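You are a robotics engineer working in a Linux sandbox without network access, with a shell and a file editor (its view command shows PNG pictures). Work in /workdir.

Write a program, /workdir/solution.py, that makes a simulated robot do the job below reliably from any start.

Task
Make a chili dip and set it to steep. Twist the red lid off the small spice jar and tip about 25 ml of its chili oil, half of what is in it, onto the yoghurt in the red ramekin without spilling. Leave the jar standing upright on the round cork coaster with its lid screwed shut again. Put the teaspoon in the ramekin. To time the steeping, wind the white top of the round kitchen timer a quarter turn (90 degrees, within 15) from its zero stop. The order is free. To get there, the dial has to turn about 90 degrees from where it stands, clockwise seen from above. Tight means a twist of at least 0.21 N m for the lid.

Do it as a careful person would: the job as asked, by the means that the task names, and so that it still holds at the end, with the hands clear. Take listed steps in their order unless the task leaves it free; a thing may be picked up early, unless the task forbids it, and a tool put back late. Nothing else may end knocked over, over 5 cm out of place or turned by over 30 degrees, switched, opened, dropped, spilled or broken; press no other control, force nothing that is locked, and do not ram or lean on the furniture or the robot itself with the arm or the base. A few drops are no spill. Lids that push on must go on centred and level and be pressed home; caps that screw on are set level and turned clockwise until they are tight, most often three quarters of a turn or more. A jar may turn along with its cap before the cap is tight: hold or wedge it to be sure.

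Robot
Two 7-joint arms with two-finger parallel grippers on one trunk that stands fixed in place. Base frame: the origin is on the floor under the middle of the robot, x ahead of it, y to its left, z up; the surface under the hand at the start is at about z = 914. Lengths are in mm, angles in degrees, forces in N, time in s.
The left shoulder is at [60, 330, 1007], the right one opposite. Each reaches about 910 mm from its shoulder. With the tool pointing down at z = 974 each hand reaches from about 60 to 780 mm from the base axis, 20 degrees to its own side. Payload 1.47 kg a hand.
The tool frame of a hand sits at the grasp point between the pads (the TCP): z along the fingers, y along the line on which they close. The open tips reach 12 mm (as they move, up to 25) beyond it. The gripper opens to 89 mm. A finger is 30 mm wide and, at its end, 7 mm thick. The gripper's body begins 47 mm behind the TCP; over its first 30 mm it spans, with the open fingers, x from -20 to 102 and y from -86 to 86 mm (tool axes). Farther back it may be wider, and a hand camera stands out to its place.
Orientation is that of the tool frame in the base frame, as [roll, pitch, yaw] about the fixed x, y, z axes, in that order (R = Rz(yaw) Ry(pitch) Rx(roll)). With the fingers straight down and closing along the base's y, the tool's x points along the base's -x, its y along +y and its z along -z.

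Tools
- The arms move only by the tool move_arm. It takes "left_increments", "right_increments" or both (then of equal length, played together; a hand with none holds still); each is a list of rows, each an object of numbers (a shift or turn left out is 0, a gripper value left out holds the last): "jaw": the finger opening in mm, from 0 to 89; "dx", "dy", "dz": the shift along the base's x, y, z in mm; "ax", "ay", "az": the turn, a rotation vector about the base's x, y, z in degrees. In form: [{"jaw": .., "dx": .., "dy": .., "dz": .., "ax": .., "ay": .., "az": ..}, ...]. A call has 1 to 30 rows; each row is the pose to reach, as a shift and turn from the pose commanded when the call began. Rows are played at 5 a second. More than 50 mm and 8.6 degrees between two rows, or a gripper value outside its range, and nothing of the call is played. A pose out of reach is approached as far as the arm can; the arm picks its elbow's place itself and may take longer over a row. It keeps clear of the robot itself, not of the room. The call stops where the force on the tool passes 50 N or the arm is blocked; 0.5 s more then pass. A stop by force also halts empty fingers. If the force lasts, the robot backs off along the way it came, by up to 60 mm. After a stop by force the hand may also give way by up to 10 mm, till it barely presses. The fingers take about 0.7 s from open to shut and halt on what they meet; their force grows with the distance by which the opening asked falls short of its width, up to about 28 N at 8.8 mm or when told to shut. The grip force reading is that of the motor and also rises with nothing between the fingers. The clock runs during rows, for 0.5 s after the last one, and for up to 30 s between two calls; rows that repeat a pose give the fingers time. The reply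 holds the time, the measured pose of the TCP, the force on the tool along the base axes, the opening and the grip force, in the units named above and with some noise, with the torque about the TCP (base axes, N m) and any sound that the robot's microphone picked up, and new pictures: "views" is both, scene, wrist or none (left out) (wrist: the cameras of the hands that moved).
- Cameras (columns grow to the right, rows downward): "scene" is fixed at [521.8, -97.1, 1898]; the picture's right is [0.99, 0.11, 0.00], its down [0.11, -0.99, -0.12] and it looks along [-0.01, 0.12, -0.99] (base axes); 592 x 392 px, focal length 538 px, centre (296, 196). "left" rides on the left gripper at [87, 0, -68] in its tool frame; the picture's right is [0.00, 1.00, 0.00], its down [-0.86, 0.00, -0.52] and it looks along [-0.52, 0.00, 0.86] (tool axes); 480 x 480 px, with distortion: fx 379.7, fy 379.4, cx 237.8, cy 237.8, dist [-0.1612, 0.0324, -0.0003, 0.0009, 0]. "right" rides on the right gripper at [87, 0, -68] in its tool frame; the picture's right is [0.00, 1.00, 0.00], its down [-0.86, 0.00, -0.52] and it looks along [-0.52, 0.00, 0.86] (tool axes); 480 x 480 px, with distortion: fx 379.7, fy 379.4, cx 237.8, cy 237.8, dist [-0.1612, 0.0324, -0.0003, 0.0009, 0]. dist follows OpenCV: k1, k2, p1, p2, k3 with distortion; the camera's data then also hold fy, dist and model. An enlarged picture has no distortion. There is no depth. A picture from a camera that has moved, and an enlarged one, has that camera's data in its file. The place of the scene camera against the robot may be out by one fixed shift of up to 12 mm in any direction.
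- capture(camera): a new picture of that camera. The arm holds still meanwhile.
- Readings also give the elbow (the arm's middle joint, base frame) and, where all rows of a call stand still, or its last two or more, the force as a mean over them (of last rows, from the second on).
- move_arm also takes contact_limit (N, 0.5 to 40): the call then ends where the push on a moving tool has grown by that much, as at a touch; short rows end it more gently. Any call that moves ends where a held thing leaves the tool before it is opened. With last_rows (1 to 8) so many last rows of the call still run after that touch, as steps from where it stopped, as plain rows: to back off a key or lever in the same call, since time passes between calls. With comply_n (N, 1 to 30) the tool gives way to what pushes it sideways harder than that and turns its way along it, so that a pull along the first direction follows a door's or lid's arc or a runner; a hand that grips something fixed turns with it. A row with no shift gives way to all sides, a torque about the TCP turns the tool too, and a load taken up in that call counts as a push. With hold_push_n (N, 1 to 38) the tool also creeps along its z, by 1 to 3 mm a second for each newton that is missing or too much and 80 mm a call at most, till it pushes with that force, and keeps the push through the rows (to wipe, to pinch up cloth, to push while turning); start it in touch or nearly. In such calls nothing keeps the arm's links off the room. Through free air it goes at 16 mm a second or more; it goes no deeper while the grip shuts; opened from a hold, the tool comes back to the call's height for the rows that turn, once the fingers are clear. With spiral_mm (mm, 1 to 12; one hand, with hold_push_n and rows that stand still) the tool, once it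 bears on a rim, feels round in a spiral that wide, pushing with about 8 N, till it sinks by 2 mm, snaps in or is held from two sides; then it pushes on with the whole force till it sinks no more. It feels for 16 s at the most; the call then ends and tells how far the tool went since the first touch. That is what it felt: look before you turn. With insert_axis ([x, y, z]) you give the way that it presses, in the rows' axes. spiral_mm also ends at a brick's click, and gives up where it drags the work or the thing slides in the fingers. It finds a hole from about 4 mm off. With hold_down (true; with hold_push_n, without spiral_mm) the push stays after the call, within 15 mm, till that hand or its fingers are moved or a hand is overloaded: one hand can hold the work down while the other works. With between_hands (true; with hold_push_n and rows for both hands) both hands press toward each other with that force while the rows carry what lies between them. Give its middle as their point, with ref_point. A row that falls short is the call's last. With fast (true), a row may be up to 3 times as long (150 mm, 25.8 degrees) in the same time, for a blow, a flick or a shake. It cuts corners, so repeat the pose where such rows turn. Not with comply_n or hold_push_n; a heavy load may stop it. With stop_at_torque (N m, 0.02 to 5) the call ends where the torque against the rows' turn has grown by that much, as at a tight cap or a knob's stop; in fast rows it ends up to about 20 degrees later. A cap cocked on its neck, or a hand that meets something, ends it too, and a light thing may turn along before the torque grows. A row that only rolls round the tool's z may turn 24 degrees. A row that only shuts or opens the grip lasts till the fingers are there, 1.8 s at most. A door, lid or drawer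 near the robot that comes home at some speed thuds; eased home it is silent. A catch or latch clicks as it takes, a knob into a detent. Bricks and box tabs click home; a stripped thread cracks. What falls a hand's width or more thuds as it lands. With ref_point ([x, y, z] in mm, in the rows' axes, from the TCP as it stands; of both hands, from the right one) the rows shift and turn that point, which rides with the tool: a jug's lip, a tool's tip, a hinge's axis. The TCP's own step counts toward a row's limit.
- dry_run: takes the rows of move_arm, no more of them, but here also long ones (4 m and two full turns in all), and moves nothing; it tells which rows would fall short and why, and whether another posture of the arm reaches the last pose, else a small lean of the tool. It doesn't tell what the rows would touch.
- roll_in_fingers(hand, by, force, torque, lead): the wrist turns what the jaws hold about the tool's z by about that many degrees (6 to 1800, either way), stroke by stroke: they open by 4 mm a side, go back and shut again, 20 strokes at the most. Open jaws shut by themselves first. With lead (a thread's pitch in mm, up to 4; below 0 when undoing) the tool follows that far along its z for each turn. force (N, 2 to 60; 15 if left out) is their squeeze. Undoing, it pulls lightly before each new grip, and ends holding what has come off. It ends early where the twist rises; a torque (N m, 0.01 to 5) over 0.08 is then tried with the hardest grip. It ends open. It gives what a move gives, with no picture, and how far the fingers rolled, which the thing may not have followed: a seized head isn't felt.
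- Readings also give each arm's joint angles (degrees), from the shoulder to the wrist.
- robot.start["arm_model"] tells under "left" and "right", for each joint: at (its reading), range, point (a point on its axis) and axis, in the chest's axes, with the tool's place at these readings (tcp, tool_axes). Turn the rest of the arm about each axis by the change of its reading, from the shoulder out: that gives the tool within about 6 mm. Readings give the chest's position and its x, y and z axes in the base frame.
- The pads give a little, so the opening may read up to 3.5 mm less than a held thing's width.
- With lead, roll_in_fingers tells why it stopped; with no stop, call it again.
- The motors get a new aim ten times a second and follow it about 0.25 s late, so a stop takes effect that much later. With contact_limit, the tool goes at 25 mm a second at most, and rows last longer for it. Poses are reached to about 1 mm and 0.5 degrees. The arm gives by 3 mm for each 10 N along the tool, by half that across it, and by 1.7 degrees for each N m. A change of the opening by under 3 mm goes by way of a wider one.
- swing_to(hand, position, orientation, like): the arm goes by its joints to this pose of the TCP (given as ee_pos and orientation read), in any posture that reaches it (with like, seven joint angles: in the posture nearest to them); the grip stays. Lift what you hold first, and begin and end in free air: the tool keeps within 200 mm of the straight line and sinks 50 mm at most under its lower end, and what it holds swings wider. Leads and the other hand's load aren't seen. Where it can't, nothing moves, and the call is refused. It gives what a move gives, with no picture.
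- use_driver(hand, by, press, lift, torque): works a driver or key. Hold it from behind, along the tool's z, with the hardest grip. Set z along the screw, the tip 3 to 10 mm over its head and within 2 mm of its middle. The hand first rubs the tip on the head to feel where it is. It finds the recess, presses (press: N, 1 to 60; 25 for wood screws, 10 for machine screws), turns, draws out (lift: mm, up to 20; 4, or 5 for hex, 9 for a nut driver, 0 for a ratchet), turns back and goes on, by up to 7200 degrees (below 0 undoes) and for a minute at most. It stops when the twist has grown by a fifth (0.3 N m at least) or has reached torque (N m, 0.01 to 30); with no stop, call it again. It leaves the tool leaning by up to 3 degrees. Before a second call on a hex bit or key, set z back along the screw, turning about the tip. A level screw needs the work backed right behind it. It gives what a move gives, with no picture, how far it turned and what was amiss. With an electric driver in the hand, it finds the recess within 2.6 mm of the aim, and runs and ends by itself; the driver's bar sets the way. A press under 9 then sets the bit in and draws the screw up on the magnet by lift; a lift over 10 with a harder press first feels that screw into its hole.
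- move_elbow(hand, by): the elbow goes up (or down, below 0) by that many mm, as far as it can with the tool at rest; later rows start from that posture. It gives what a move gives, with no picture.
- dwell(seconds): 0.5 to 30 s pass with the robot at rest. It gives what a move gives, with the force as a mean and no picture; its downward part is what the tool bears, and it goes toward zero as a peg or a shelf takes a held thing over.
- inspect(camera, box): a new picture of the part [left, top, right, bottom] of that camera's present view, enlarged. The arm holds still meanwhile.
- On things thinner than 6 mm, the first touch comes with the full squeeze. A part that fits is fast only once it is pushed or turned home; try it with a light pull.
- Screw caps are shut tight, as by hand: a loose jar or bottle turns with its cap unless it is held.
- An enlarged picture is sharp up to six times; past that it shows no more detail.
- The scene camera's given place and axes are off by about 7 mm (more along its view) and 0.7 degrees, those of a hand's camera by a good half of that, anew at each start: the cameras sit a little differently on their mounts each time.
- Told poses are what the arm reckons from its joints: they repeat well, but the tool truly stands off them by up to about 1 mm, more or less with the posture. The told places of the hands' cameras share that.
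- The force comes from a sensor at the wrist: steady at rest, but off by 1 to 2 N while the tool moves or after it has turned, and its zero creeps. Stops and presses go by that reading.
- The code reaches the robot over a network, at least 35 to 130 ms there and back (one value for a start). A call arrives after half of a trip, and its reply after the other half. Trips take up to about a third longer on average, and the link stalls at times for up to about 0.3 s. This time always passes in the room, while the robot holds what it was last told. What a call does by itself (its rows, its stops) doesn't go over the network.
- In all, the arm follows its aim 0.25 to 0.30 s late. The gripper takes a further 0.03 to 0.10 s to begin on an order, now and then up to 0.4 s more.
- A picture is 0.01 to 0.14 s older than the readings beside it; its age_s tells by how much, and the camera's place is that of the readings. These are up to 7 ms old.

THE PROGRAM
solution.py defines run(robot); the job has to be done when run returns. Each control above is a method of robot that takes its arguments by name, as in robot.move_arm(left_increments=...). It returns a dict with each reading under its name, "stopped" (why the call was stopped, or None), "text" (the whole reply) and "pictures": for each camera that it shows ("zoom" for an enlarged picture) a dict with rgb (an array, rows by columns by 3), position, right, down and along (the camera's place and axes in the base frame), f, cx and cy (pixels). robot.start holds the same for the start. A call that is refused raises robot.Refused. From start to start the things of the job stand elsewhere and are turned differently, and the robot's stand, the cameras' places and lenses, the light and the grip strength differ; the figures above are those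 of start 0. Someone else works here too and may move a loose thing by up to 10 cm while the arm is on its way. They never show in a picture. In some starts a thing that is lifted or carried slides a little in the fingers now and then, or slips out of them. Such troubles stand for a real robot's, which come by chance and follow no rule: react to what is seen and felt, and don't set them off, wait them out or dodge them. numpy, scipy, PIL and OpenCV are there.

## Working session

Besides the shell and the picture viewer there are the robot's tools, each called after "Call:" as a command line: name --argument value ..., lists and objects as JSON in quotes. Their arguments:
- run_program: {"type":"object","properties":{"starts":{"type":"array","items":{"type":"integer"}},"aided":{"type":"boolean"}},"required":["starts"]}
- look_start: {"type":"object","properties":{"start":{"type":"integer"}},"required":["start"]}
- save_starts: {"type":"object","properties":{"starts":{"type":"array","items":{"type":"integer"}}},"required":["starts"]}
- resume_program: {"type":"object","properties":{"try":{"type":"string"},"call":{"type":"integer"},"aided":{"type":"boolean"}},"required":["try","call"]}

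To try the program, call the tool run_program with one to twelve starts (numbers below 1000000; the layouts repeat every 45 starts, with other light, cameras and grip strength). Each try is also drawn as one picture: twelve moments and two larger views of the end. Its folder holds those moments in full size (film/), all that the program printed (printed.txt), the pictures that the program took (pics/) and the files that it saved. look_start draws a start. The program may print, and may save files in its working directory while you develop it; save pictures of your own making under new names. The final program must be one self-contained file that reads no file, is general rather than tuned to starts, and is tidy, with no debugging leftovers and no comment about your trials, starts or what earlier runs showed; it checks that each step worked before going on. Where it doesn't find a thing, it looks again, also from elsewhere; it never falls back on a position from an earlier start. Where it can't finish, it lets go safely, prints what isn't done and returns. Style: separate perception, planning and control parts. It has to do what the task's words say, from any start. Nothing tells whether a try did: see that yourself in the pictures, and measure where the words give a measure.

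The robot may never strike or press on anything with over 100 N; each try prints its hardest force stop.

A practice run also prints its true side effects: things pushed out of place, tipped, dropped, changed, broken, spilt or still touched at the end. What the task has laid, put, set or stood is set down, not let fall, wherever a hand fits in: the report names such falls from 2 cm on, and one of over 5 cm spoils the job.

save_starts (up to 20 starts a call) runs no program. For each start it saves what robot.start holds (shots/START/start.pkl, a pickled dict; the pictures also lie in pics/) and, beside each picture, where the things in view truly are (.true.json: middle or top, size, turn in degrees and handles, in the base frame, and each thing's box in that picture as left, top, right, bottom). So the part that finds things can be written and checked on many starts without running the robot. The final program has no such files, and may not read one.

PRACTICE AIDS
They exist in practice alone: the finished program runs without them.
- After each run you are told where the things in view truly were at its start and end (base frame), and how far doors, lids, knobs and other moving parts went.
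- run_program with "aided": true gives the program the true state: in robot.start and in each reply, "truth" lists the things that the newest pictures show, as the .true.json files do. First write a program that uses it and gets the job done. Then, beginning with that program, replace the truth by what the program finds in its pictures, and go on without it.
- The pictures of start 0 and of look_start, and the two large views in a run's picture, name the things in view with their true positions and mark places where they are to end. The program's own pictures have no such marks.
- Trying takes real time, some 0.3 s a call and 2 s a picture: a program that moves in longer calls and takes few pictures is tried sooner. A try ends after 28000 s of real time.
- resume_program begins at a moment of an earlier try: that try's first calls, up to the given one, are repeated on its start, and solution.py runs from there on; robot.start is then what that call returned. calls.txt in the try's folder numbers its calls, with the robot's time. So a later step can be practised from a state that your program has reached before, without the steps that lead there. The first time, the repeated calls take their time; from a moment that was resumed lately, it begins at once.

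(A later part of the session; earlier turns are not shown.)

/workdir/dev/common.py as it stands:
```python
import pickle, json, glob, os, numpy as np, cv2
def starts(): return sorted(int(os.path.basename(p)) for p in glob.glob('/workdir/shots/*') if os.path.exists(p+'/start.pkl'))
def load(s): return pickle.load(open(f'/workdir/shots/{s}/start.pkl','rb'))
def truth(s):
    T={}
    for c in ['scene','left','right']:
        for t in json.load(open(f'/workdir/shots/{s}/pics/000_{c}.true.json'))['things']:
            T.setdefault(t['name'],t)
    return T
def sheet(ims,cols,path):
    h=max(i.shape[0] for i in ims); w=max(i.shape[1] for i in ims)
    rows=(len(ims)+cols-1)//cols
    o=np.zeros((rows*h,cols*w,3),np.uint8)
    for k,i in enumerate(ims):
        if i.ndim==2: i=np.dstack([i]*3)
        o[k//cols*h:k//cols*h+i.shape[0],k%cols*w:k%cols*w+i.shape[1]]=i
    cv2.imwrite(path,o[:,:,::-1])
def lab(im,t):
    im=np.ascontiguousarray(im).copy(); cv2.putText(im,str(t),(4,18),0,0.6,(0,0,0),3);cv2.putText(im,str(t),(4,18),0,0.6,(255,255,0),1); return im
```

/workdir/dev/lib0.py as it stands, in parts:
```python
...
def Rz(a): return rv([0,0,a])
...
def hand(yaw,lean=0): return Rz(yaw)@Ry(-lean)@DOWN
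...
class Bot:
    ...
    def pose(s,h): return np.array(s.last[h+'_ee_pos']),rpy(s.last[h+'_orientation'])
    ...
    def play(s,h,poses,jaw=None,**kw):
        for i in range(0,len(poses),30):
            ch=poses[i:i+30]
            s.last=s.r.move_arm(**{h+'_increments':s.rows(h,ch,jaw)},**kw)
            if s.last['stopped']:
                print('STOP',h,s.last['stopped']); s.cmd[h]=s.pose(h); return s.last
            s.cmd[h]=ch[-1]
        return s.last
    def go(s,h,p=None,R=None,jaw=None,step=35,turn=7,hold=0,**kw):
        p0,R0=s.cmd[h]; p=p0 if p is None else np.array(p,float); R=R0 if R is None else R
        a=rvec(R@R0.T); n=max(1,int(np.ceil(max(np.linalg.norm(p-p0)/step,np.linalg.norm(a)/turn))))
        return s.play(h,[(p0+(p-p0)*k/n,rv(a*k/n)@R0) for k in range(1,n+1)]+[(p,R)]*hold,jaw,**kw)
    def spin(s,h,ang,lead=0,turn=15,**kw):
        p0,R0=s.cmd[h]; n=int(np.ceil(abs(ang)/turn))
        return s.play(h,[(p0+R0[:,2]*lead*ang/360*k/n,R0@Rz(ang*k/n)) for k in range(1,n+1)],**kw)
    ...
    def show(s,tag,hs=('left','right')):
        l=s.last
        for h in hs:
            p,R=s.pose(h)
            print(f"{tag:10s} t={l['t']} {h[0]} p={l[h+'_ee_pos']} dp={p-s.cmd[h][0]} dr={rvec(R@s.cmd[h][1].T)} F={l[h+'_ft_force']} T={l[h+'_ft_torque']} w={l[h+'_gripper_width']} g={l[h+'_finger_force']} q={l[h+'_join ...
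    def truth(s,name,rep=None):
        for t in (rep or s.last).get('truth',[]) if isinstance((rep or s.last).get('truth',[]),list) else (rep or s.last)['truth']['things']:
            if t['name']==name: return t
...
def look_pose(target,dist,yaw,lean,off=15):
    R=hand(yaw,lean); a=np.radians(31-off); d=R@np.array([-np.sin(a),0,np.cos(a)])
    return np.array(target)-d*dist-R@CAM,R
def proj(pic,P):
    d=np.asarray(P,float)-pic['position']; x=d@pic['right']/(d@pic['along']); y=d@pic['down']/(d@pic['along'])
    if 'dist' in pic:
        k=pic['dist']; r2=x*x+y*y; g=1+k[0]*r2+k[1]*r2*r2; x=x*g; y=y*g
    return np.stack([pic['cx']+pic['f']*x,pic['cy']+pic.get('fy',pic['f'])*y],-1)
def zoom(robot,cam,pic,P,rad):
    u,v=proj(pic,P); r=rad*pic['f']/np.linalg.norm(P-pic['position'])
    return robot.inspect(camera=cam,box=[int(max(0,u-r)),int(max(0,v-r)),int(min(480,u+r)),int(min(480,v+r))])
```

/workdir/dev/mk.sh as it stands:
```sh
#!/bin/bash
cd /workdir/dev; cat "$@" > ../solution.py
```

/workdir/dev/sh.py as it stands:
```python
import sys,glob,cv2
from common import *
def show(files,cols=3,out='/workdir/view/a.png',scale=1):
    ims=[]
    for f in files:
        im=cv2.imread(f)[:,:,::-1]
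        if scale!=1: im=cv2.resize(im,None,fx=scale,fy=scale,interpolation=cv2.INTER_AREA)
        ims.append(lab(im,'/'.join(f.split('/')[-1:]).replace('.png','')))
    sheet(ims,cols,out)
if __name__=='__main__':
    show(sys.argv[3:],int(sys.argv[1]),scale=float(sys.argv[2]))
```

```bash
cd /workdir/runs/009_start0; grep -v "^{" printed.txt | cut -c1-175 | head -22; cd /workdir/dev; python3 sh.py 5 0.7 $(ls ../runs/009_start0/pics/*.png | tail -13) ../runs/009_start0/film/11*
```

```text
l          t=38.8 l p=[450.0, 150.1, 1200.0] dp=[0.  0.1 0. ] dr=[ 0.12 -0.13 -0.3 ] F=[0.1, -0.1, -0.1] T=[0.02, 0.03, -0.02] w=38.9 g=28.0 q=[114.3, -19.0, -70.3, 81.3, -18.
r          t=42.0 r p=[363.6, -161.1, 1044.1] dp=[-0.32 -0.05 -1.15] dr=[-0.17 -0.17  0.16] F=[0.1, 0.2, -0.6] T=[-0.03, -0.04, -0.01] w=41.9 g=27.8 q=[34.2, -49.3, 11.2, 157.
r          t=43.6 r p=[360.5, -160.7, 997.7] dp=[ 0.72 -0.38 -0.12] dr=[-0.05  0.21  0.15] F=[0.5, 0.0, -0.2] T=[-0.01, 0.03, -0.01] w=41.9 g=28.2 q=[37.7, -42.5, 4.0, 156.1, 
l          t=49.5 l p=[433.4, -129.5, 1108.5] dp=[-0.12 -0.15 -0.22] dr=[-0.23 -0.14 -0.12] F=[0.1, 0.0, 0.3] T=[0.03, 0.01, -0.01] w=38.9 g=28.0 q=[167.8, -22.0, -111.0, 87.9
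t60        t=55.3 r p=[359.4, -160.5, 984.6] dp=[ 0.   -0.24 -0.43] dr=[-0.1  -0.08  0.15] F=[0.2, -0.1, -0.2] T=[0.02, 0.0, 0.01] w=41.6 g=28.0 q=[37.8, -41.2, 3.2, 156.9, -2
 ['left_mean force: [0.12, 0.02, -0.16]', 'right_mean force: [0.12, -0.04, -0.1]']
t64        t=61.6 r p=[359.3, -159.9, 985.6] dp=[ 0.46  0.26 -0.34] dr=[-0.28 -0.05  0.07] F=[0.0, -0.2, -0.2] T=[0.01, -0.01, 0.02] w=41.6 g=28.4 q=[39.2, -39.5, 0.7, 154.4, 
 ['left_mean force: [0.08, -0.03, -0.14]', 'right_mean force: [-0.08, -0.22, -0.21]']
t68        t=67.8 r p=[359.0, -160.5, 987.0] dp=[ 0.45 -0.39 -0.08] dr=[-0.2  -0.07  0.22] F=[0.1, -0.1, -0.1] T=[0.01, 0.01, 0.01] w=41.6 g=27.8 q=[40.5, -37.9, -1.7, 151.9, 
 ['left_mean force: [-0.08, -0.19, -0.23]', 'right_mean force: [-0.13, -0.07, -0.22]']
t71        t=73.7 r p=[358.5, -160.6, 987.4] dp=[-0.03 -0.5  -0.66] dr=[-0.02 -0.1   0.2 ] F=[-0.2, -0.1, -0.3] T=[0.01, -0.05, 0.02] w=41.6 g=27.9 q=[41.4, -36.7, -3.6, 150.2
 ['left_mean force: [-0.08, -0.22, -0.24]', 'right_mean force: [-0.23, -0.2, -0.24]']
t74        t=79.8 r p=[358.7, -159.7, 988.8] dp=[ 0.04  0.43 -0.3 ] dr=[-0.28  0.05  0.22] F=[0.1, 0.1, 0.0] T=[-0.02, 0.01, 0.0] w=41.6 g=27.7 q=[42.2, -35.0, -5.1, 147.9, -1
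 ['left_mean force: [-0.1, -0.09, -0.2]', 'right_mean force: [-0.09, -0.17, -0.24]']
t77        t=85.6 r p=[358.9, -160.1, 989.5] dp=[-0.05  0.08 -0.7 ] dr=[ 0.08 -0.12  0.32] F=[-0.1, -0.2, -0.3] T=[0.03, -0.03, 0.02] w=41.6 g=27.8 q=[42.8, -33.7, -6.8, 146.2
 ['left_mean force: [-0.26, -0.02, -0.13]', 'right_mean force: [0.06, -0.27, -0.19]']
t80        t=91.7 r p=[359.4, -160.3, 990.5] dp=[ 0.01 -0.05 -0.82] dr=[-0.25 -0.26  0.26] F=[-0.1, -0.1, -0.6] T=[0.02, -0.03, 0.01] w=41.6 g=28.6 q=[43.4, -32.1, -8.3, 144.1
 ['left_mean force: [-0.28, 0.1, -0.18]', 'right_mean force: [-0.02, -0.22, -0.22]']
t83        t=97.6 r p=[359.7, -160.3, 991.8] dp=[-0.29  0.06 -0.65] dr=[ 0.1  -0.02  0.31] F=[0.1, -0.2, -0.3] T=[0.03, 0.0, 0.0] w=41.6 g=28.3 q=[44.1, -30.4, -10.1, 141.8, -
 ['left_mean force: [-0.1, 0.12, -0.28]', 'right_mean force: [-0.02, -0.27, -0.16]']
t86        t=103.7 r p=[360.8, -160.2, 992.8] dp=[ 0.05  0.29 -0.76] dr=[-0.25 -0.26  0.29] F=[-0.1, -0.1, 0.2] T=[0.03, -0.01, 0.0] w=41.6 g=27.7 q=[44.5, -28.5, -11.4, 139.6
 ['left_mean force: [0.03, 0.04, -0.15]', 'right_mean force: [0.04, -0.23, -0.05]']
```

View /workdir/view/a.png

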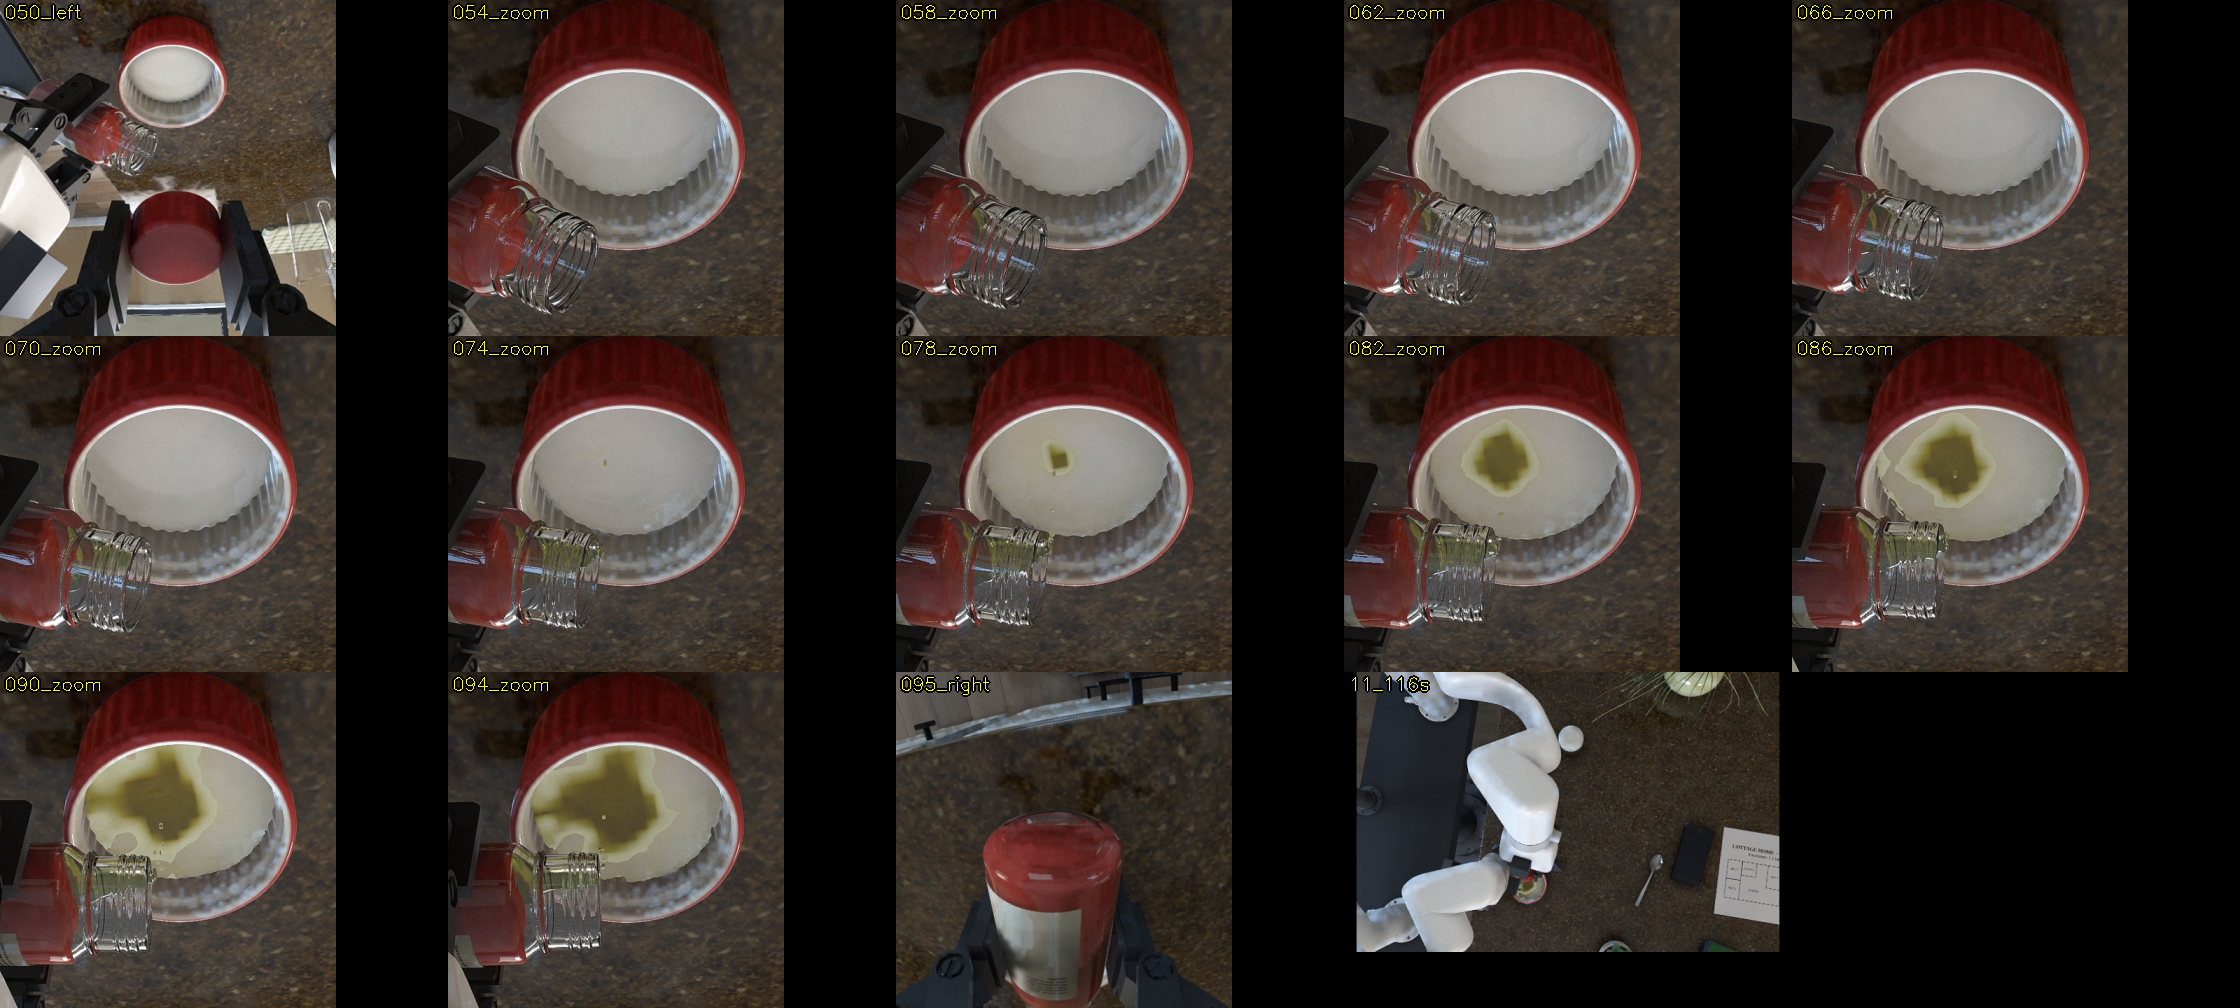

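```bash
cd /workdir/dev; python3 sh.py 3 1 ../runs/009_start0/pics/{066,082,090}_zoom.png; cat ../runs/009_start0/pics/066_zoom.json
```

```text
{"position": [452.4, -24.2, 1133.0], "right": [0.9847, -0.1744, 0.0022], "down": [-0.0985, -0.5459, 0.832], "along": [-0.1439, -0.8195, -0.5548], "f": 788.2, "cx": 242.2, "cy": 471.1, "age_s": 0.031}
```

View /workdir/view/a.png

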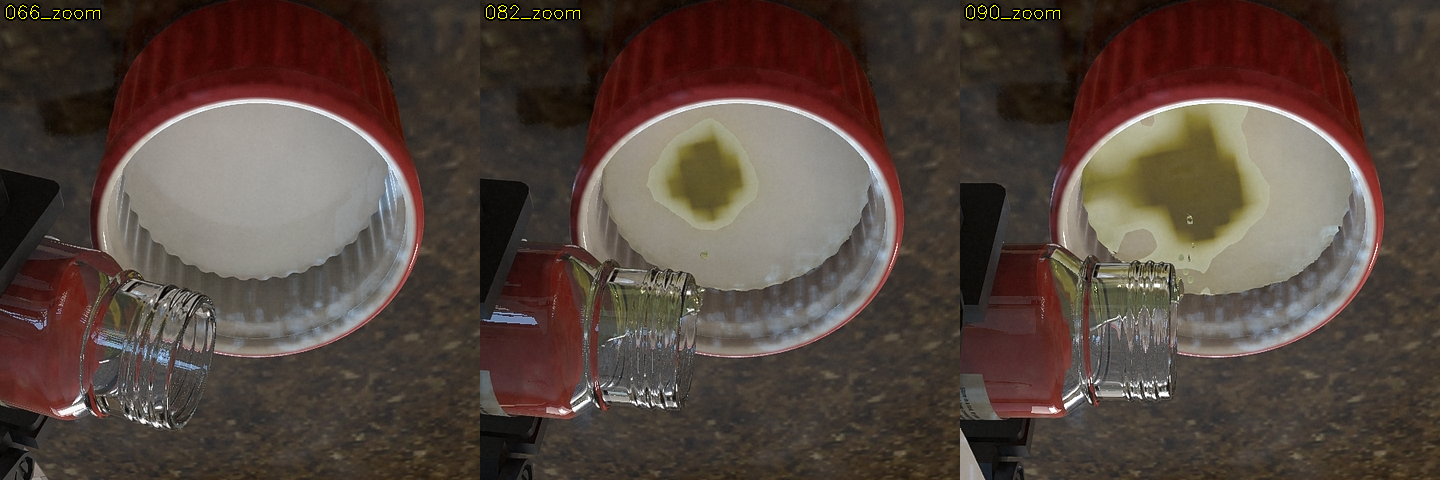

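```bash
cd /workdir/dev; cat >> common.py <<'E'
def lp(path):
    path=path.replace('.png','')
    p=json.load(open(path+'.json'))
    for k in ['position','right','down','along','dist']:
        if k in p: p[k]=np.array(p[k],float)
    p['rgb']=np.ascontiguousarray(cv2.imread(path+'.png')[:,:,::-1]); return p
E
cat > a1.py <<'E'
exec(open('lib0.py').read())
from common import *
fs=sorted(glob.glob('../runs/009_start0/pics/*zoom.png'))[-11:]
p=lp(fs[3]); im=p['rgb'].copy()
# rim fit from hand-picked points on the outer rim
from scipy.optimize import least_squares
def ray(p,uv): 
    uv=np.array(uv,float); return p['along']+((uv[...,0:1]-p['cx'])/p['f'])*p['right']+((uv[...,1:2]-p['cy'])/p['f'])*p['down']
def plane(p,uv,z): d=ray(p,uv); return p['position']+d*((z-p['position'][2])/d[...,2:3])
pts=plane(p,[[260,99],[262,355],[420,228],[97,222],[370,140],[380,308],[150,140]],959.5)[:,:2]
r=least_squares(lambda x:np.linalg.norm(pts-x[:2],axis=1)-x[2],[426,-172,44]); print(r.x,r.fun)
c=r.x[:2]
out=[]
for f in fs:
    p=lp(f); az=np.arctan2(*(c-p['position'][:2])[::-1])
    a=az+np.radians(np.linspace(-75,75,450)); z=np.linspace(960,920,160)
    A,Z=np.meshgrid(a,z); R=38.5
    uv=proj(p,np.stack([c[0]+R*np.cos(A),c[1]+R*np.sin(A),Z],-1)).astype(np.float32)
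    w=cv2.remap(p['rgb'],uv[...,0],uv[...,1],cv2.INTER_LINEAR)
    for k in range(0,160,20): w[k,:12]=(255,255,0); w[k,220:226]=(255,255,0)
    out.append(lab(w,f[-12:-9]))
sheet(out,3,'../view/a.png')
E
python3 a1.py
```

```text
[ 431.09 -171.47   43.82] [ 0.51 -0.29  0.73  0.59 -0.72 -0.13 -0.69]
```

View /workdir/view/a.png

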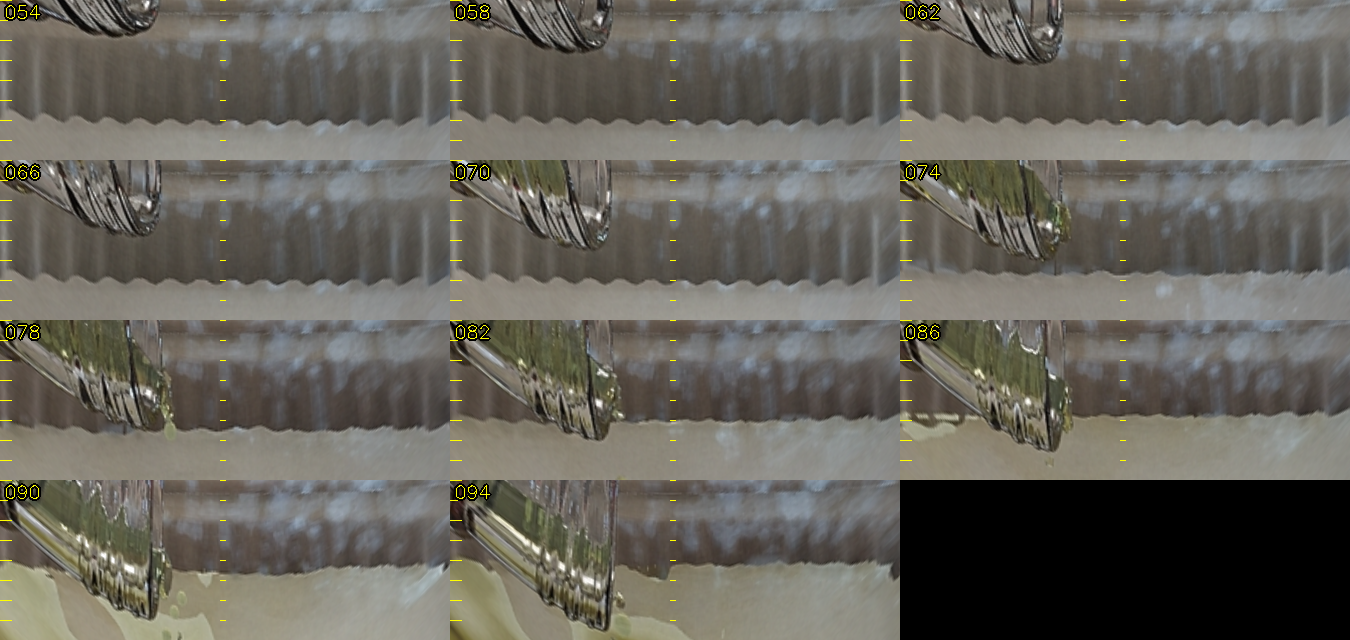

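```bash
cd /workdir/dev; cat > e5.py <<'E'
def run(robot):
    b=Bot(robot)
    ram=np.array([426,-172,960.])
    b.go('left',[400,200,1250])
    lip=np.array([-55,0,18.]); Y=-10
    def at(t,z=None):
        if z is None: z=17+35/np.tan(np.radians(min(t,90)))
        R=hand(Y,90-t); return ram+Rz(Y)@[-5,0,z]-R@lip,R
    lk=look_pose(ram-[0,0,15],170,Y,35,off=22); print(lk[0])
    b.go('right',*lk,turn=4,step=20); b.show('r',['right'])
    pic=robot.capture(camera='right')['pictures']['right']
    zoom(robot,'right',pic,ram-[0,0,10],55)
    for t in [73,75,77,79,81,83,85,88,92,100,120]:
        b.go('right',*at(60),turn=3,step=15)
        b.play('right',[at(a) for a in np.arange(62,t-0.1,2)]+[at(t)])
        b.last=robot.dwell(seconds=6 if t<120 else 25); print(t,np.degrees(np.arccos(-b.pose('right')[1][2,0])))
        b.play('right',[at(a) for a in np.arange(t-2,60,-2)]+[at(60)])
        b.go('right',*lk,turn=3,step=15)
        b.last=robot.dwell(seconds=10); print([l for l in b.last['text'].split('\n') if 'right_mean' in l])
        r=zoom(robot,'right',pic,ram-[0,0,10],55)
E
./mk.sh lib0.py e5.py; cat > vol.py <<'E'
import numpy as np
def V(th,Rb,Rn,z0=4,zs=77,zn=85,H=100,head=0):
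    z=np.arange(z0,H,.1); r=np.interp(z,[zs,zn],[Rb,Rn]); t=np.radians(th)
    x=Rn-((H-z)*np.cos(t)+head)/np.sin(t); c=np.clip(x/r,-1,1)
    return (r*r*(np.arccos(c)-c*np.sqrt(1-c*c))).sum()*.1/1000
for Rb,Rn in [(19.5,14),(19,14),(19,13),(18.5,14),(20,14.5),(19,15)]:
    print(Rb,Rn,[round(50-V(t,Rb,Rn),1) for t in [73,75,77,79,81,83,85,88,92,100]])
E
python3 vol.py | sed 's/np.float64//g'
```

```text
19.5 14 [(-6.7), (-0.6), (5.7), (11.9), (18.1), (24.0), (29.8), (37.6), (46.0), (49.9)]
19 14 [(-4.0), (1.9), (7.9), (14.0), (20.0), (25.8), (31.3), (38.9), (46.8), (50.0)]
19 13 [(-6.6), (-0.9), (5.1), (11.2), (17.2), (23.1), (28.8), (36.6), (45.2), (49.9)]
18.5 14 [(-1.5), (4.2), (10.1), (16.0), (21.9), (27.5), (32.9), (40.2), (47.6), (50.0)]
20 14.5 [(-8.0), (-1.6), (4.8), (11.2), (17.5), (23.6), (29.4), (37.4), (45.9), (49.9)]
19 15 [(-1.4), (4.6), (10.7), (16.8), (22.7), (28.4), (33.8), (41.1), (48.2), (50.0)]
```

Call:
resume_program --try "runs/008_start0" --call 34

```text
start 0: the program ran to its end; ended at 369 s after 81 calls; force stops 0; side effects: spice jar tipped; spice jar is still touched; spice jar/cap is still touched; picture: runs/010_start0/film.png
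truly, at the start (base frame, mm): spice jar middle [535.0, 111.0, 964.0], turned 9.0 degrees; ramekin middle [426.0, -172.0, 937.0], turned -26.0 degrees; coaster middle [408.0, 33.0, 917.0], turned -40.0 degrees; teaspoon middle [716.0, -131.0, 921.0], turned 71.0 degrees; dial middle [486.0, 193.0, 962.0], turned to 0.0 degrees (shut 0.0, open 355.0); lid middle [535.0, 111.0, 1008.0], turned 9.0 degrees; kitchen timer middle [486.0, 193.0, 931.0], turned -113.0 degrees; grass leaves middle [646.0, 358.0, 1092.0], turned to 1.4 degrees (shut -85.0, open 70.0); grass leaves middle [694.0, 327.0, 1073.0], turned to 0.3 degrees (shut -85.0, open 70.0)
truly, at the end (base frame, mm): spice jar middle [424.0, -172.0, 1062.0], turned 20.0 degrees; ramekin middle [426.0, -172.0, 937.0], turned -25.0 degrees; coaster middle [408.0, 33.0, 917.0], turned -40.0 degrees; teaspoon middle [716.0, -131.0, 921.0], turned 71.0 degrees; dial middle [486.0, 193.0, 962.0], turned to 0.0 degrees (shut 0.0, open 355.0); lid middle [400.0, 199.0, 1235.0], turned -71.0 degrees; succulent middle [650.0, -320.0, 966.0], turned 20.0 degrees; kitchen timer middle [486.0, 193.0, 931.0], turned -113.0 degrees; grass leaves middle [646.0, 358.0, 1092.0], turned to 1.4 degrees (shut -85.0, open 70.0); grass leaves middle [694.0, 327.0, 1073.0], turned to 0.3 degrees (shut -85.0, open 70.0); grass leaves middle [780.0, 333.0, 1124.0], turned to 0.2 degrees (shut -85.0, open 70.0); grass leaves middle [767.0, 327.0, 1084.0], turned to 0.1 degrees (shut -85.0, open 70.0); grass leaves middle [784.0, 339.0, 1118.0], turned to 0.0 degrees (shut -85.0, open 70.0); mobile phone middle [820.0, -56.0, 920.0], turned -11.0 degrees; measuring jug middle [650.0, -530.0, 986.0], turned 100.0 degrees
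truly, parts that move: dial turns from 0 (shut) to 355 (open) degrees: 0 at the start, 0 to 0 on the way, 0 at the end; grass leaves turns from -85 (shut) to 70 (open) degrees: 1.4 at the start, 1.4 to 1.4 on the way, 1.4 at the end; grass leaves turns from -85 (shut) to 70 (open) degrees: 0.3 at the start, 0.3 to 0.3 on the way, 0.3 at the end; grass leaves turns from -85 (shut) to 70 (open) degrees: 0.1 at the start, 0.1 to 0.2 on the way, 0.1 at the end; grass leaves turns from -85 (shut) to 70 (open) degrees: 0 at the start, 0 to 0 on the way, 0 at the end
[ 418.3  -170.64 1061.49]
r          t=39.3 r p=[418.3, -169.8, 1060.8] dp=[ 0.    0.84 -0.69] dr=[-0.21 -0.27  0.38] F=[-0.3, 0.0, -0.4] T=[0.0, -0.06, 0.02] w=41.9 g=27.9 q=[28.2, -37.2, 5.5, 145.3, -27.3, 48.1, -123.0]
73 72.8
['right_mean force: [-0.01, -0.04, -0.34]']
75 74.7
['right_mean force: [-0.05, -0.12, -0.34]']
77 76.9
['right_mean force: [-0.05, -0.05, -0.33]']
79 79.0
['right_mean force: [0.01, -0.09, -0.28]']
81 80.9
['right_mean force: [-0.05, -0.05, -0.45]']
83 82.69999999999999
['right_mean force: [0.1, -0.05, -0.41]']
85 84.7
['right_mean force: [-0.06, -0.09, -0.24]']
88 87.9
['right_mean force: [0.25, -0.1, -0.26]']
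92 91.7
['right_mean force: [0.36, -0.33, -0.43]']
100 99.8
['right_mean force: [0.32, -0.3, -0.33]']
120 119.8
['right_mean force: [0.5, -0.17, -0.41]']
```

```bash
cd /workdir/dev; python3 sh.py 5 0.7 $(ls ../runs/010_start0/pics/*.png | tail -13)
```

```text
(no output)
```

View /workdir/view/a.png

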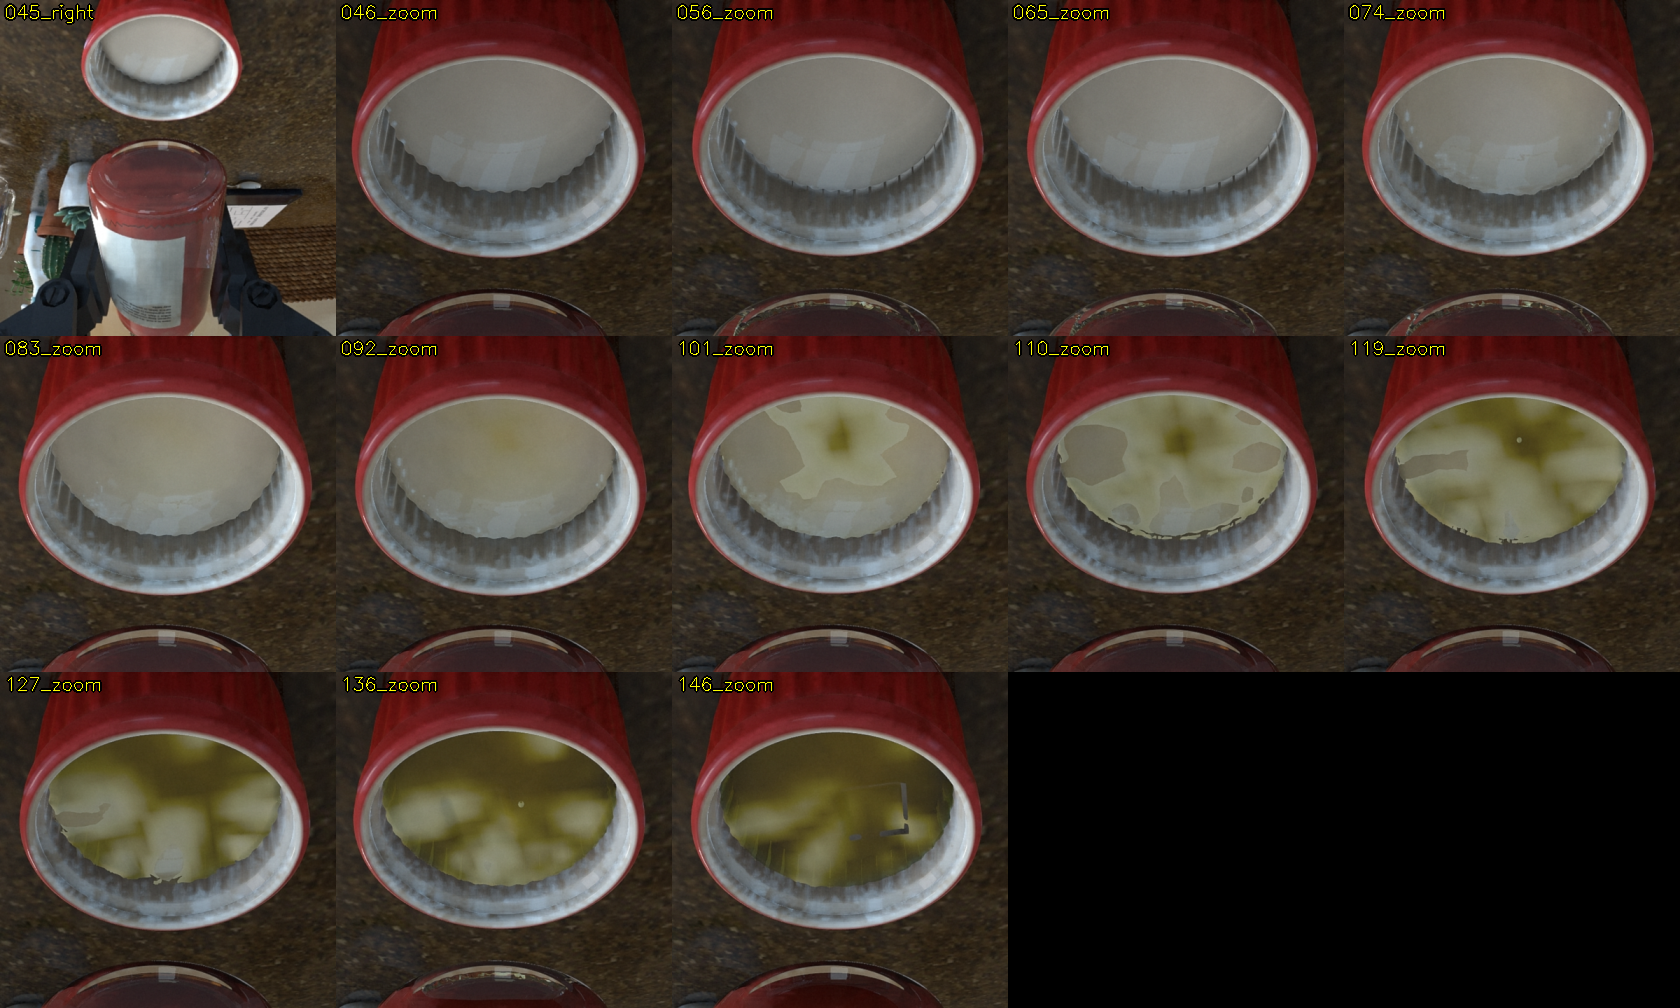

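```bash
cd /workdir/dev; cat > a2.py <<'E'
exec(open('lib0.py').read())
from common import *
import sys
from scipy.optimize import least_squares
def samp(p,P,im=None):
    uv=proj(p,P).astype(np.float32); return cv2.remap(p['rgb'] if im is None else im,uv[...,0],uv[...,1],cv2.INTER_LINEAR)
def rim(p,c,z=960):
    f=p['rgb'].astype(np.float32); w=f.min(2)
    for it in range(3):
        a=np.radians(np.arange(0,360,3)); r=np.arange(36,52,.1) if it==0 else np.arange(R-1.5,R+1.5,.05)
        A,Rr=np.meshgrid(a,r,indexing='ij')
        s=samp(p,np.stack([c[0]+Rr*np.cos(A),c[1]+Rr*np.sin(A),0*A+z],-1),np.log(w+15))
        g=cv2.Sobel(cv2.GaussianBlur(s,(0,0),2),cv2.CV_32F,1,0)
        e=r[g.argmin(1)]; pts=c+np.stack([e*np.cos(a),e*np.sin(a)],-1)
        x=least_squares(lambda x:np.linalg.norm(pts-x[:2],axis=1)-x[2],[*c,43],loss='cauchy',f_scale=.4); c=x.x[:2]; R=x.x[2]
    return c,R,np.median(abs(x.fun))
fs=sorted(glob.glob('../runs/010_start0/pics/*zoom.png'))[-12:]
out=[]
for f,t in zip(fs,[0,73,75,77,79,81,83,85,88,92,100,120]):
    p=lp(f); c,R,e=rim(p,np.array([426,-172.]))
    az=np.arctan2(*(c-p['position'][:2])[::-1])
    a=az+np.radians(np.linspace(-60,60,400)); z=np.linspace(950,922,141)
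    A,Z=np.meshgrid(a,z); Rw=37.5+(Z-930)*0.08
    w=samp(p,np.stack([c[0]+Rw*np.cos(A),c[1]+Rw*np.sin(A),Z],-1))
    g=cv2.GaussianBlur(w.astype(np.float32),(0,0),1.5); g=cv2.Sobel(g,cv2.CV_32F,0,1); m=np.linalg.norm(g[:,100:300].mean(1),axis=1); m[:25]=0
    print(t,c,round(R,2),round(e,2),round(z[m.argmax()],2))
    for k in range(0,141,25): w[k,:12]=(255,255,0); w[k,200:206]=(255,255,0)
    out.append(lab(np.clip(w*1.6,0,255).astype(np.uint8),t))
sheet(out,3,'../view/a.png')
E
python3 a2.py
```

```text
0 [ 424.91 -174.88] 44.45 0.19 931.4
73 [ 425.64 -174.2 ] 43.58 0.19 931.6
75 [ 424.87 -174.81] 44.42 0.17 932.6
77 [ 425.91 -174.1 ] 43.62 0.21 932.8
79 [ 424.67 -174.76] 44.41 0.18 934.4
81 [ 425.96 -174.11] 43.58 0.2 934.8
83 [ 425.72 -173.91] 43.49 0.2 935.6
85 [ 426.12 -174.1 ] 43.68 0.2 934.2
88 [ 425.69 -173.99] 43.55 0.19 937.6
92 [ 425.62 -174.02] 43.53 0.21 940.0
100 [ 425.72 -174.19] 43.65 0.19 942.0
120 [ 426.09 -174.07] 43.69 0.21 941.8
```

View /workdir/view/a.png

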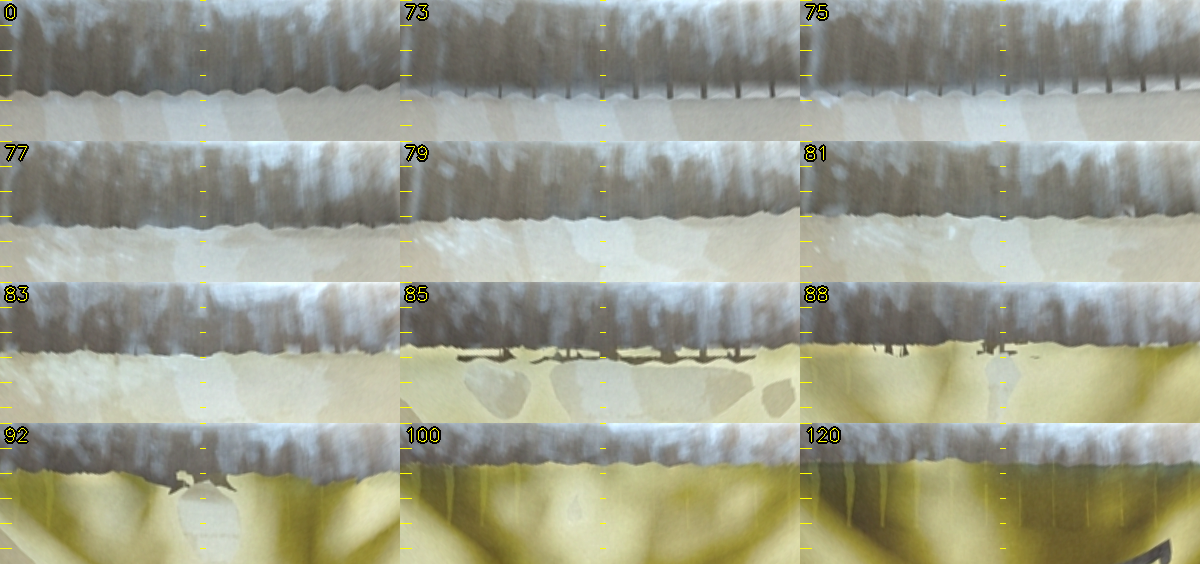

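```bash
cd /workdir/dev; cat > e6.py <<'E'
def sh(b,tag,h='left'):
    l=b.last; print(f"{tag:8s} t={l['t']} p={l[h+'_ee_pos']} o={l[h+'_orientation']} F={l[h+'_ft_force']} T={l[h+'_ft_torque']} w={l[h+'_gripper_width']} j7={l[h+'_joint angles'][6]}", [x for x in l['text'].split('\n') if not x.startswith(('t:','left_','right_','chest','left joints','right joints'))], l['stopped'])
def run(robot):
    b=Bot(robot)
    p,R=b.cmd['left']
    b.go('left',[500,40,1166],R); sh(b,'near')
    b.go('left',[500,40,1145],R,step=1.5,contact_limit=4); sh(b,'touch')
    b.spin('left',240,turn=12,hold_push_n=5,stop_at_torque=0.3); sh(b,'turn')
    b.cmd['left']=b.pose('left')
    for i in range(3):
        b.spin('left',10,turn=5,lead=4); sh(b,'turn%d'%i)
    b.go('left',jaw=50,hold=2); b.spin('left',-120); b.go('left',jaw=0); sh(b,'regrip')
    for i in range(12):
        b.spin('left',5,turn=2.5,lead=4); sh(b,'turn%d'%i); print('    R',b.last['right_ft_torque'],b.last['right_ft_force'])
        if b.last['left_ft_torque'][2]>0.5: break
    r=robot.capture(camera='right');print(b.truth('spice jar',r),b.truth('lid',r))
E
./mk.sh lib0.py e6.py
```

```text
(no output)
```

Call:
resume_program --try "runs/008_start0" --call 34 --aided true

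```text
start 0: the program ran to its end; ended at 54 s after 12 calls; force stops 0; side effects: spice jar is still touched; spice jar/cap is still touched; picture: runs/011_start0/film.png
truly, at the start (base frame, mm): spice jar middle [535.0, 111.0, 964.0], turned 9.0 degrees; ramekin middle [426.0, -172.0, 937.0], turned -26.0 degrees; coaster middle [408.0, 33.0, 917.0], turned -40.0 degrees; teaspoon middle [716.0, -131.0, 921.0], turned 71.0 degrees; dial middle [486.0, 193.0, 962.0], turned to 0.0 degrees (shut 0.0, open 355.0); lid middle [535.0, 111.0, 1008.0], turned 9.0 degrees; kitchen timer middle [486.0, 193.0, 931.0], turned -113.0 degrees; grass leaves middle [646.0, 358.0, 1092.0], turned to 1.4 degrees (shut -85.0, open 70.0); grass leaves middle [694.0, 327.0, 1073.0], turned to 0.3 degrees (shut -85.0, open 70.0)
truly, at the end (base frame, mm): spice jar middle [500.0, 39.0, 1093.0], turned 3.0 degrees; ramekin middle [426.0, -172.0, 937.0], turned -26.0 degrees; coaster middle [408.0, 33.0, 917.0], turned -40.0 degrees; teaspoon middle [716.0, -131.0, 921.0], turned 71.0 degrees; lid middle [499.0, 39.0, 1137.0], turned 13.0 degrees; grass leaves middle [694.0, 327.0, 1073.0], turned to 0.3 degrees (shut -85.0, open 70.0); grass leaves middle [646.0, 358.0, 1092.0], turned to 1.4 degrees (shut -85.0, open 70.0); mobile phone middle [820.0, -56.0, 920.0], turned -11.0 degrees; grass leaves middle [767.0, 327.0, 1084.0], turned to 0.1 degrees (shut -85.0, open 70.0); grass leaves middle [780.0, 333.0, 1124.0], turned to 0.2 degrees (shut -85.0, open 70.0); grass leaves middle [784.0, 339.0, 1118.0], turned to 0.0 degrees (shut -85.0, open 70.0); succulent middle [650.0, -320.0, 966.0], turned 20.0 degrees
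truly, parts that move: dial turns from 0 (shut) to 355 (open) degrees: 0 at the start, 0 to 0 on the way, 0 at the end; grass leaves turns from -85 (shut) to 70 (open) degrees: 1.4 at the start, 1.4 to 1.4 on the way, 1.4 at the end; grass leaves turns from -85 (shut) to 70 (open) degrees: 0.3 at the start, 0.3 to 0.3 on the way, 0.3 at the end; grass leaves turns from -85 (shut) to 70 (open) degrees: 0.1 at the start, 0.1 to 0.2 on the way, 0.2 at the end; grass leaves turns from -85 (shut) to 70 (open) degrees: 0 at the start, 0 to 0 on the way, 0 at the end
near     t=35.1 p=[500.4, 39.9, 1165.8] o=[180.0, -0.1, 100.1] F=[-0.1, 0.6, -0.1] T=[-0.08, -0.01, 0.01] w=38.9 j7=123.3 [] None
STOP left stopped in row 10 (left hand): the force on the tool changed by as much as was asked; the commanded pose now lies on the row's line, as far along as the tool got
touch    t=37.6 p=[500.3, 40.5, 1156.2] o=[180.0, -0.2, 100.1] F=[0.5, 0.1, -0.5] T=[0.03, 0.0, 0.0] w=38.9 j7=123.6 ["stopped in row 10 (left hand): the force on the tool changed by as much as was asked; the commanded pose now lies on the row's line, as far along as the tool got"] stopped in row 10 (left hand): the force on the tool changed by as much as was asked; the commanded pose now lies on the row's line, as far along as the tool got
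turn     t=42.2 p=[499.2, 39.9, 1152.6] o=[180.0, 0.0, -139.9] F=[-0.1, -1.6, 2.7] T=[-0.06, 0.06, 0.03] w=38.9 j7=-108.9 [] None
turn0    t=43.2 p=[499.5, 39.9, 1152.6] o=[180.0, -0.1, -149.9] F=[-1.1, -1.6, 3.0] T=[-0.04, 0.07, 0.14] w=38.9 j7=-118.8 [] None
turn1    t=44.3 p=[499.4, 39.8, 1152.6] o=[-179.9, 0.0, -159.6] F=[-1.0, -1.9, 2.4] T=[0.01, 0.11, 0.28] w=38.9 j7=-128.1 [] None
turn2    t=45.3 p=[499.3, 39.4, 1152.3] o=[179.8, 0.2, -169.1] F=[-1.9, -1.6, 2.6] T=[-0.11, 0.13, 0.38] w=38.9 j7=-137.4 [] None
regrip   t=51.4 p=[499.8, 40.1, 1150.5] o=[179.7, 0.3, -49.9] F=[0.1, -0.3, 0.0] T=[0.05, 0.02, 0.0] w=38.9 j7=-19.7 [] None
turn0    t=52.5 p=[499.9, 39.8, 1150.7] o=[179.7, 0.2, -54.0] F=[-0.1, -0.8, 0.2] T=[-0.01, 0.01, 0.38] w=38.9 j7=-23.7 [] None
    R [-0.05, -0.08, -0.45] [0.3, 1.3, -0.6]
turn1    t=53.5 p=[499.6, 39.6, 1150.4] o=[179.7, 0.3, -58.6] F=[0.2, -1.3, 0.1] T=[0.03, 0.02, 0.72] w=38.9 j7=-28.2 [] None
    R [-0.11, -0.03, -0.77] [0.0, 1.6, -0.2]
{'name': 'spice jar', 'centre': [500.0, 39.0, 1093.0], 'size': [43.0, 43.0, 100.0], 'yaw': 3.0, 'tilt': 0, 'foot_top_z': [1043.0, 1143.0]} {'name': 'lid', 'centre': [499.0, 39.0, 1137.0], 'size': [39.0, 39.0, 18.0], 'yaw': 13.0, 'tilt': 0, 'foot_top_z': [1128.0, 1146.0]}
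```

```bash
cd /workdir/dev; cat >> lib0.py <<'E'
def sh(b,tag,h='left'):
    l=b.last; print(f"{tag:8s} t={l['t']} p={l[h+'_ee_pos']} o={l[h+'_orientation']} F={l[h+'_ft_force']} T={l[h+'_ft_torque']} w={l[h+'_gripper_width']} j7={l[h+'_joint angles'][6]}", [x[:90] for x in l['text'].split('\n') if not x.startswith(('t:','left_','right_','chest','left joints','right joints'))])
E
cat > e7.py <<'E'
def run(robot):
    b=Bot(robot)
    T=np.array(b.truth('kitchen timer')['centre']); S=b.truth('teaspoon'); ram=np.array(b.truth('ramekin')['centre'])
    def tr():
        r=robot.capture(camera='left');print(b.truth('dial',r)['now'],b.truth('kitchen timer',r))
    b.go('left',*look_pose(T+[0,0,20],200,20,35,off=10)); pic=robot.capture(camera='left')['pictures']['left']; zoom(robot,'left',pic,T+[0,0,20],50)
    b.go('left',[T[0],T[1],1060],hand(50))
    b.go('left',[T[0],T[1],975],step=15); b.go('left',jaw=0); sh(b,'grip'); tr()
    for i in range(6):
        b.spin('left',15,turn=5); sh(b,'t%d'%i)
    tr()
    b.go('left',jaw=89,hold=2); b.go('left',[T[0],T[1],1060]); tr()
    b.go('left',*look_pose(T+[0,0,20],200,20,35,off=10)); pic=robot.capture(camera='left')['pictures']['left']; zoom(robot,'left',pic,T+[0,0,20],50)
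    robot.dwell(seconds=30); robot.dwell(seconds=30); tr()
    b.go('left',[350,300,1200],hand(0))
    s=np.array(S['centre']); u=Rz(S['yaw'])[:,0]
    b.go('right',*look_pose(s,220,0,40,off=10)); pic=robot.capture(camera='right')['pictures']['right']; zoom(robot,'right',pic,s,80)
    g=s-u*25
    b.go('right',[g[0],g[1],1000],hand(S['yaw'],0),jaw=35); sh(b,'above','right'); pic=robot.capture(camera='right')['pictures']['right']
    b.go('right',[g[0],g[1],930],step=4,contact_limit=3); sh(b,'down','right')
    b.go('right',b.pose('right')[0]+[0,0,1.5]); b.go('right',jaw=0); sh(b,'grip','right');robot.capture(camera='right')
    b.go('right',[g[0]-60,g[1],1020]); sh(b,'lift','right'); r=robot.capture(camera='right'); print(b.truth('teaspoon',r))
E
./mk.sh lib0.py e7.py
```

```text
(no output)
```

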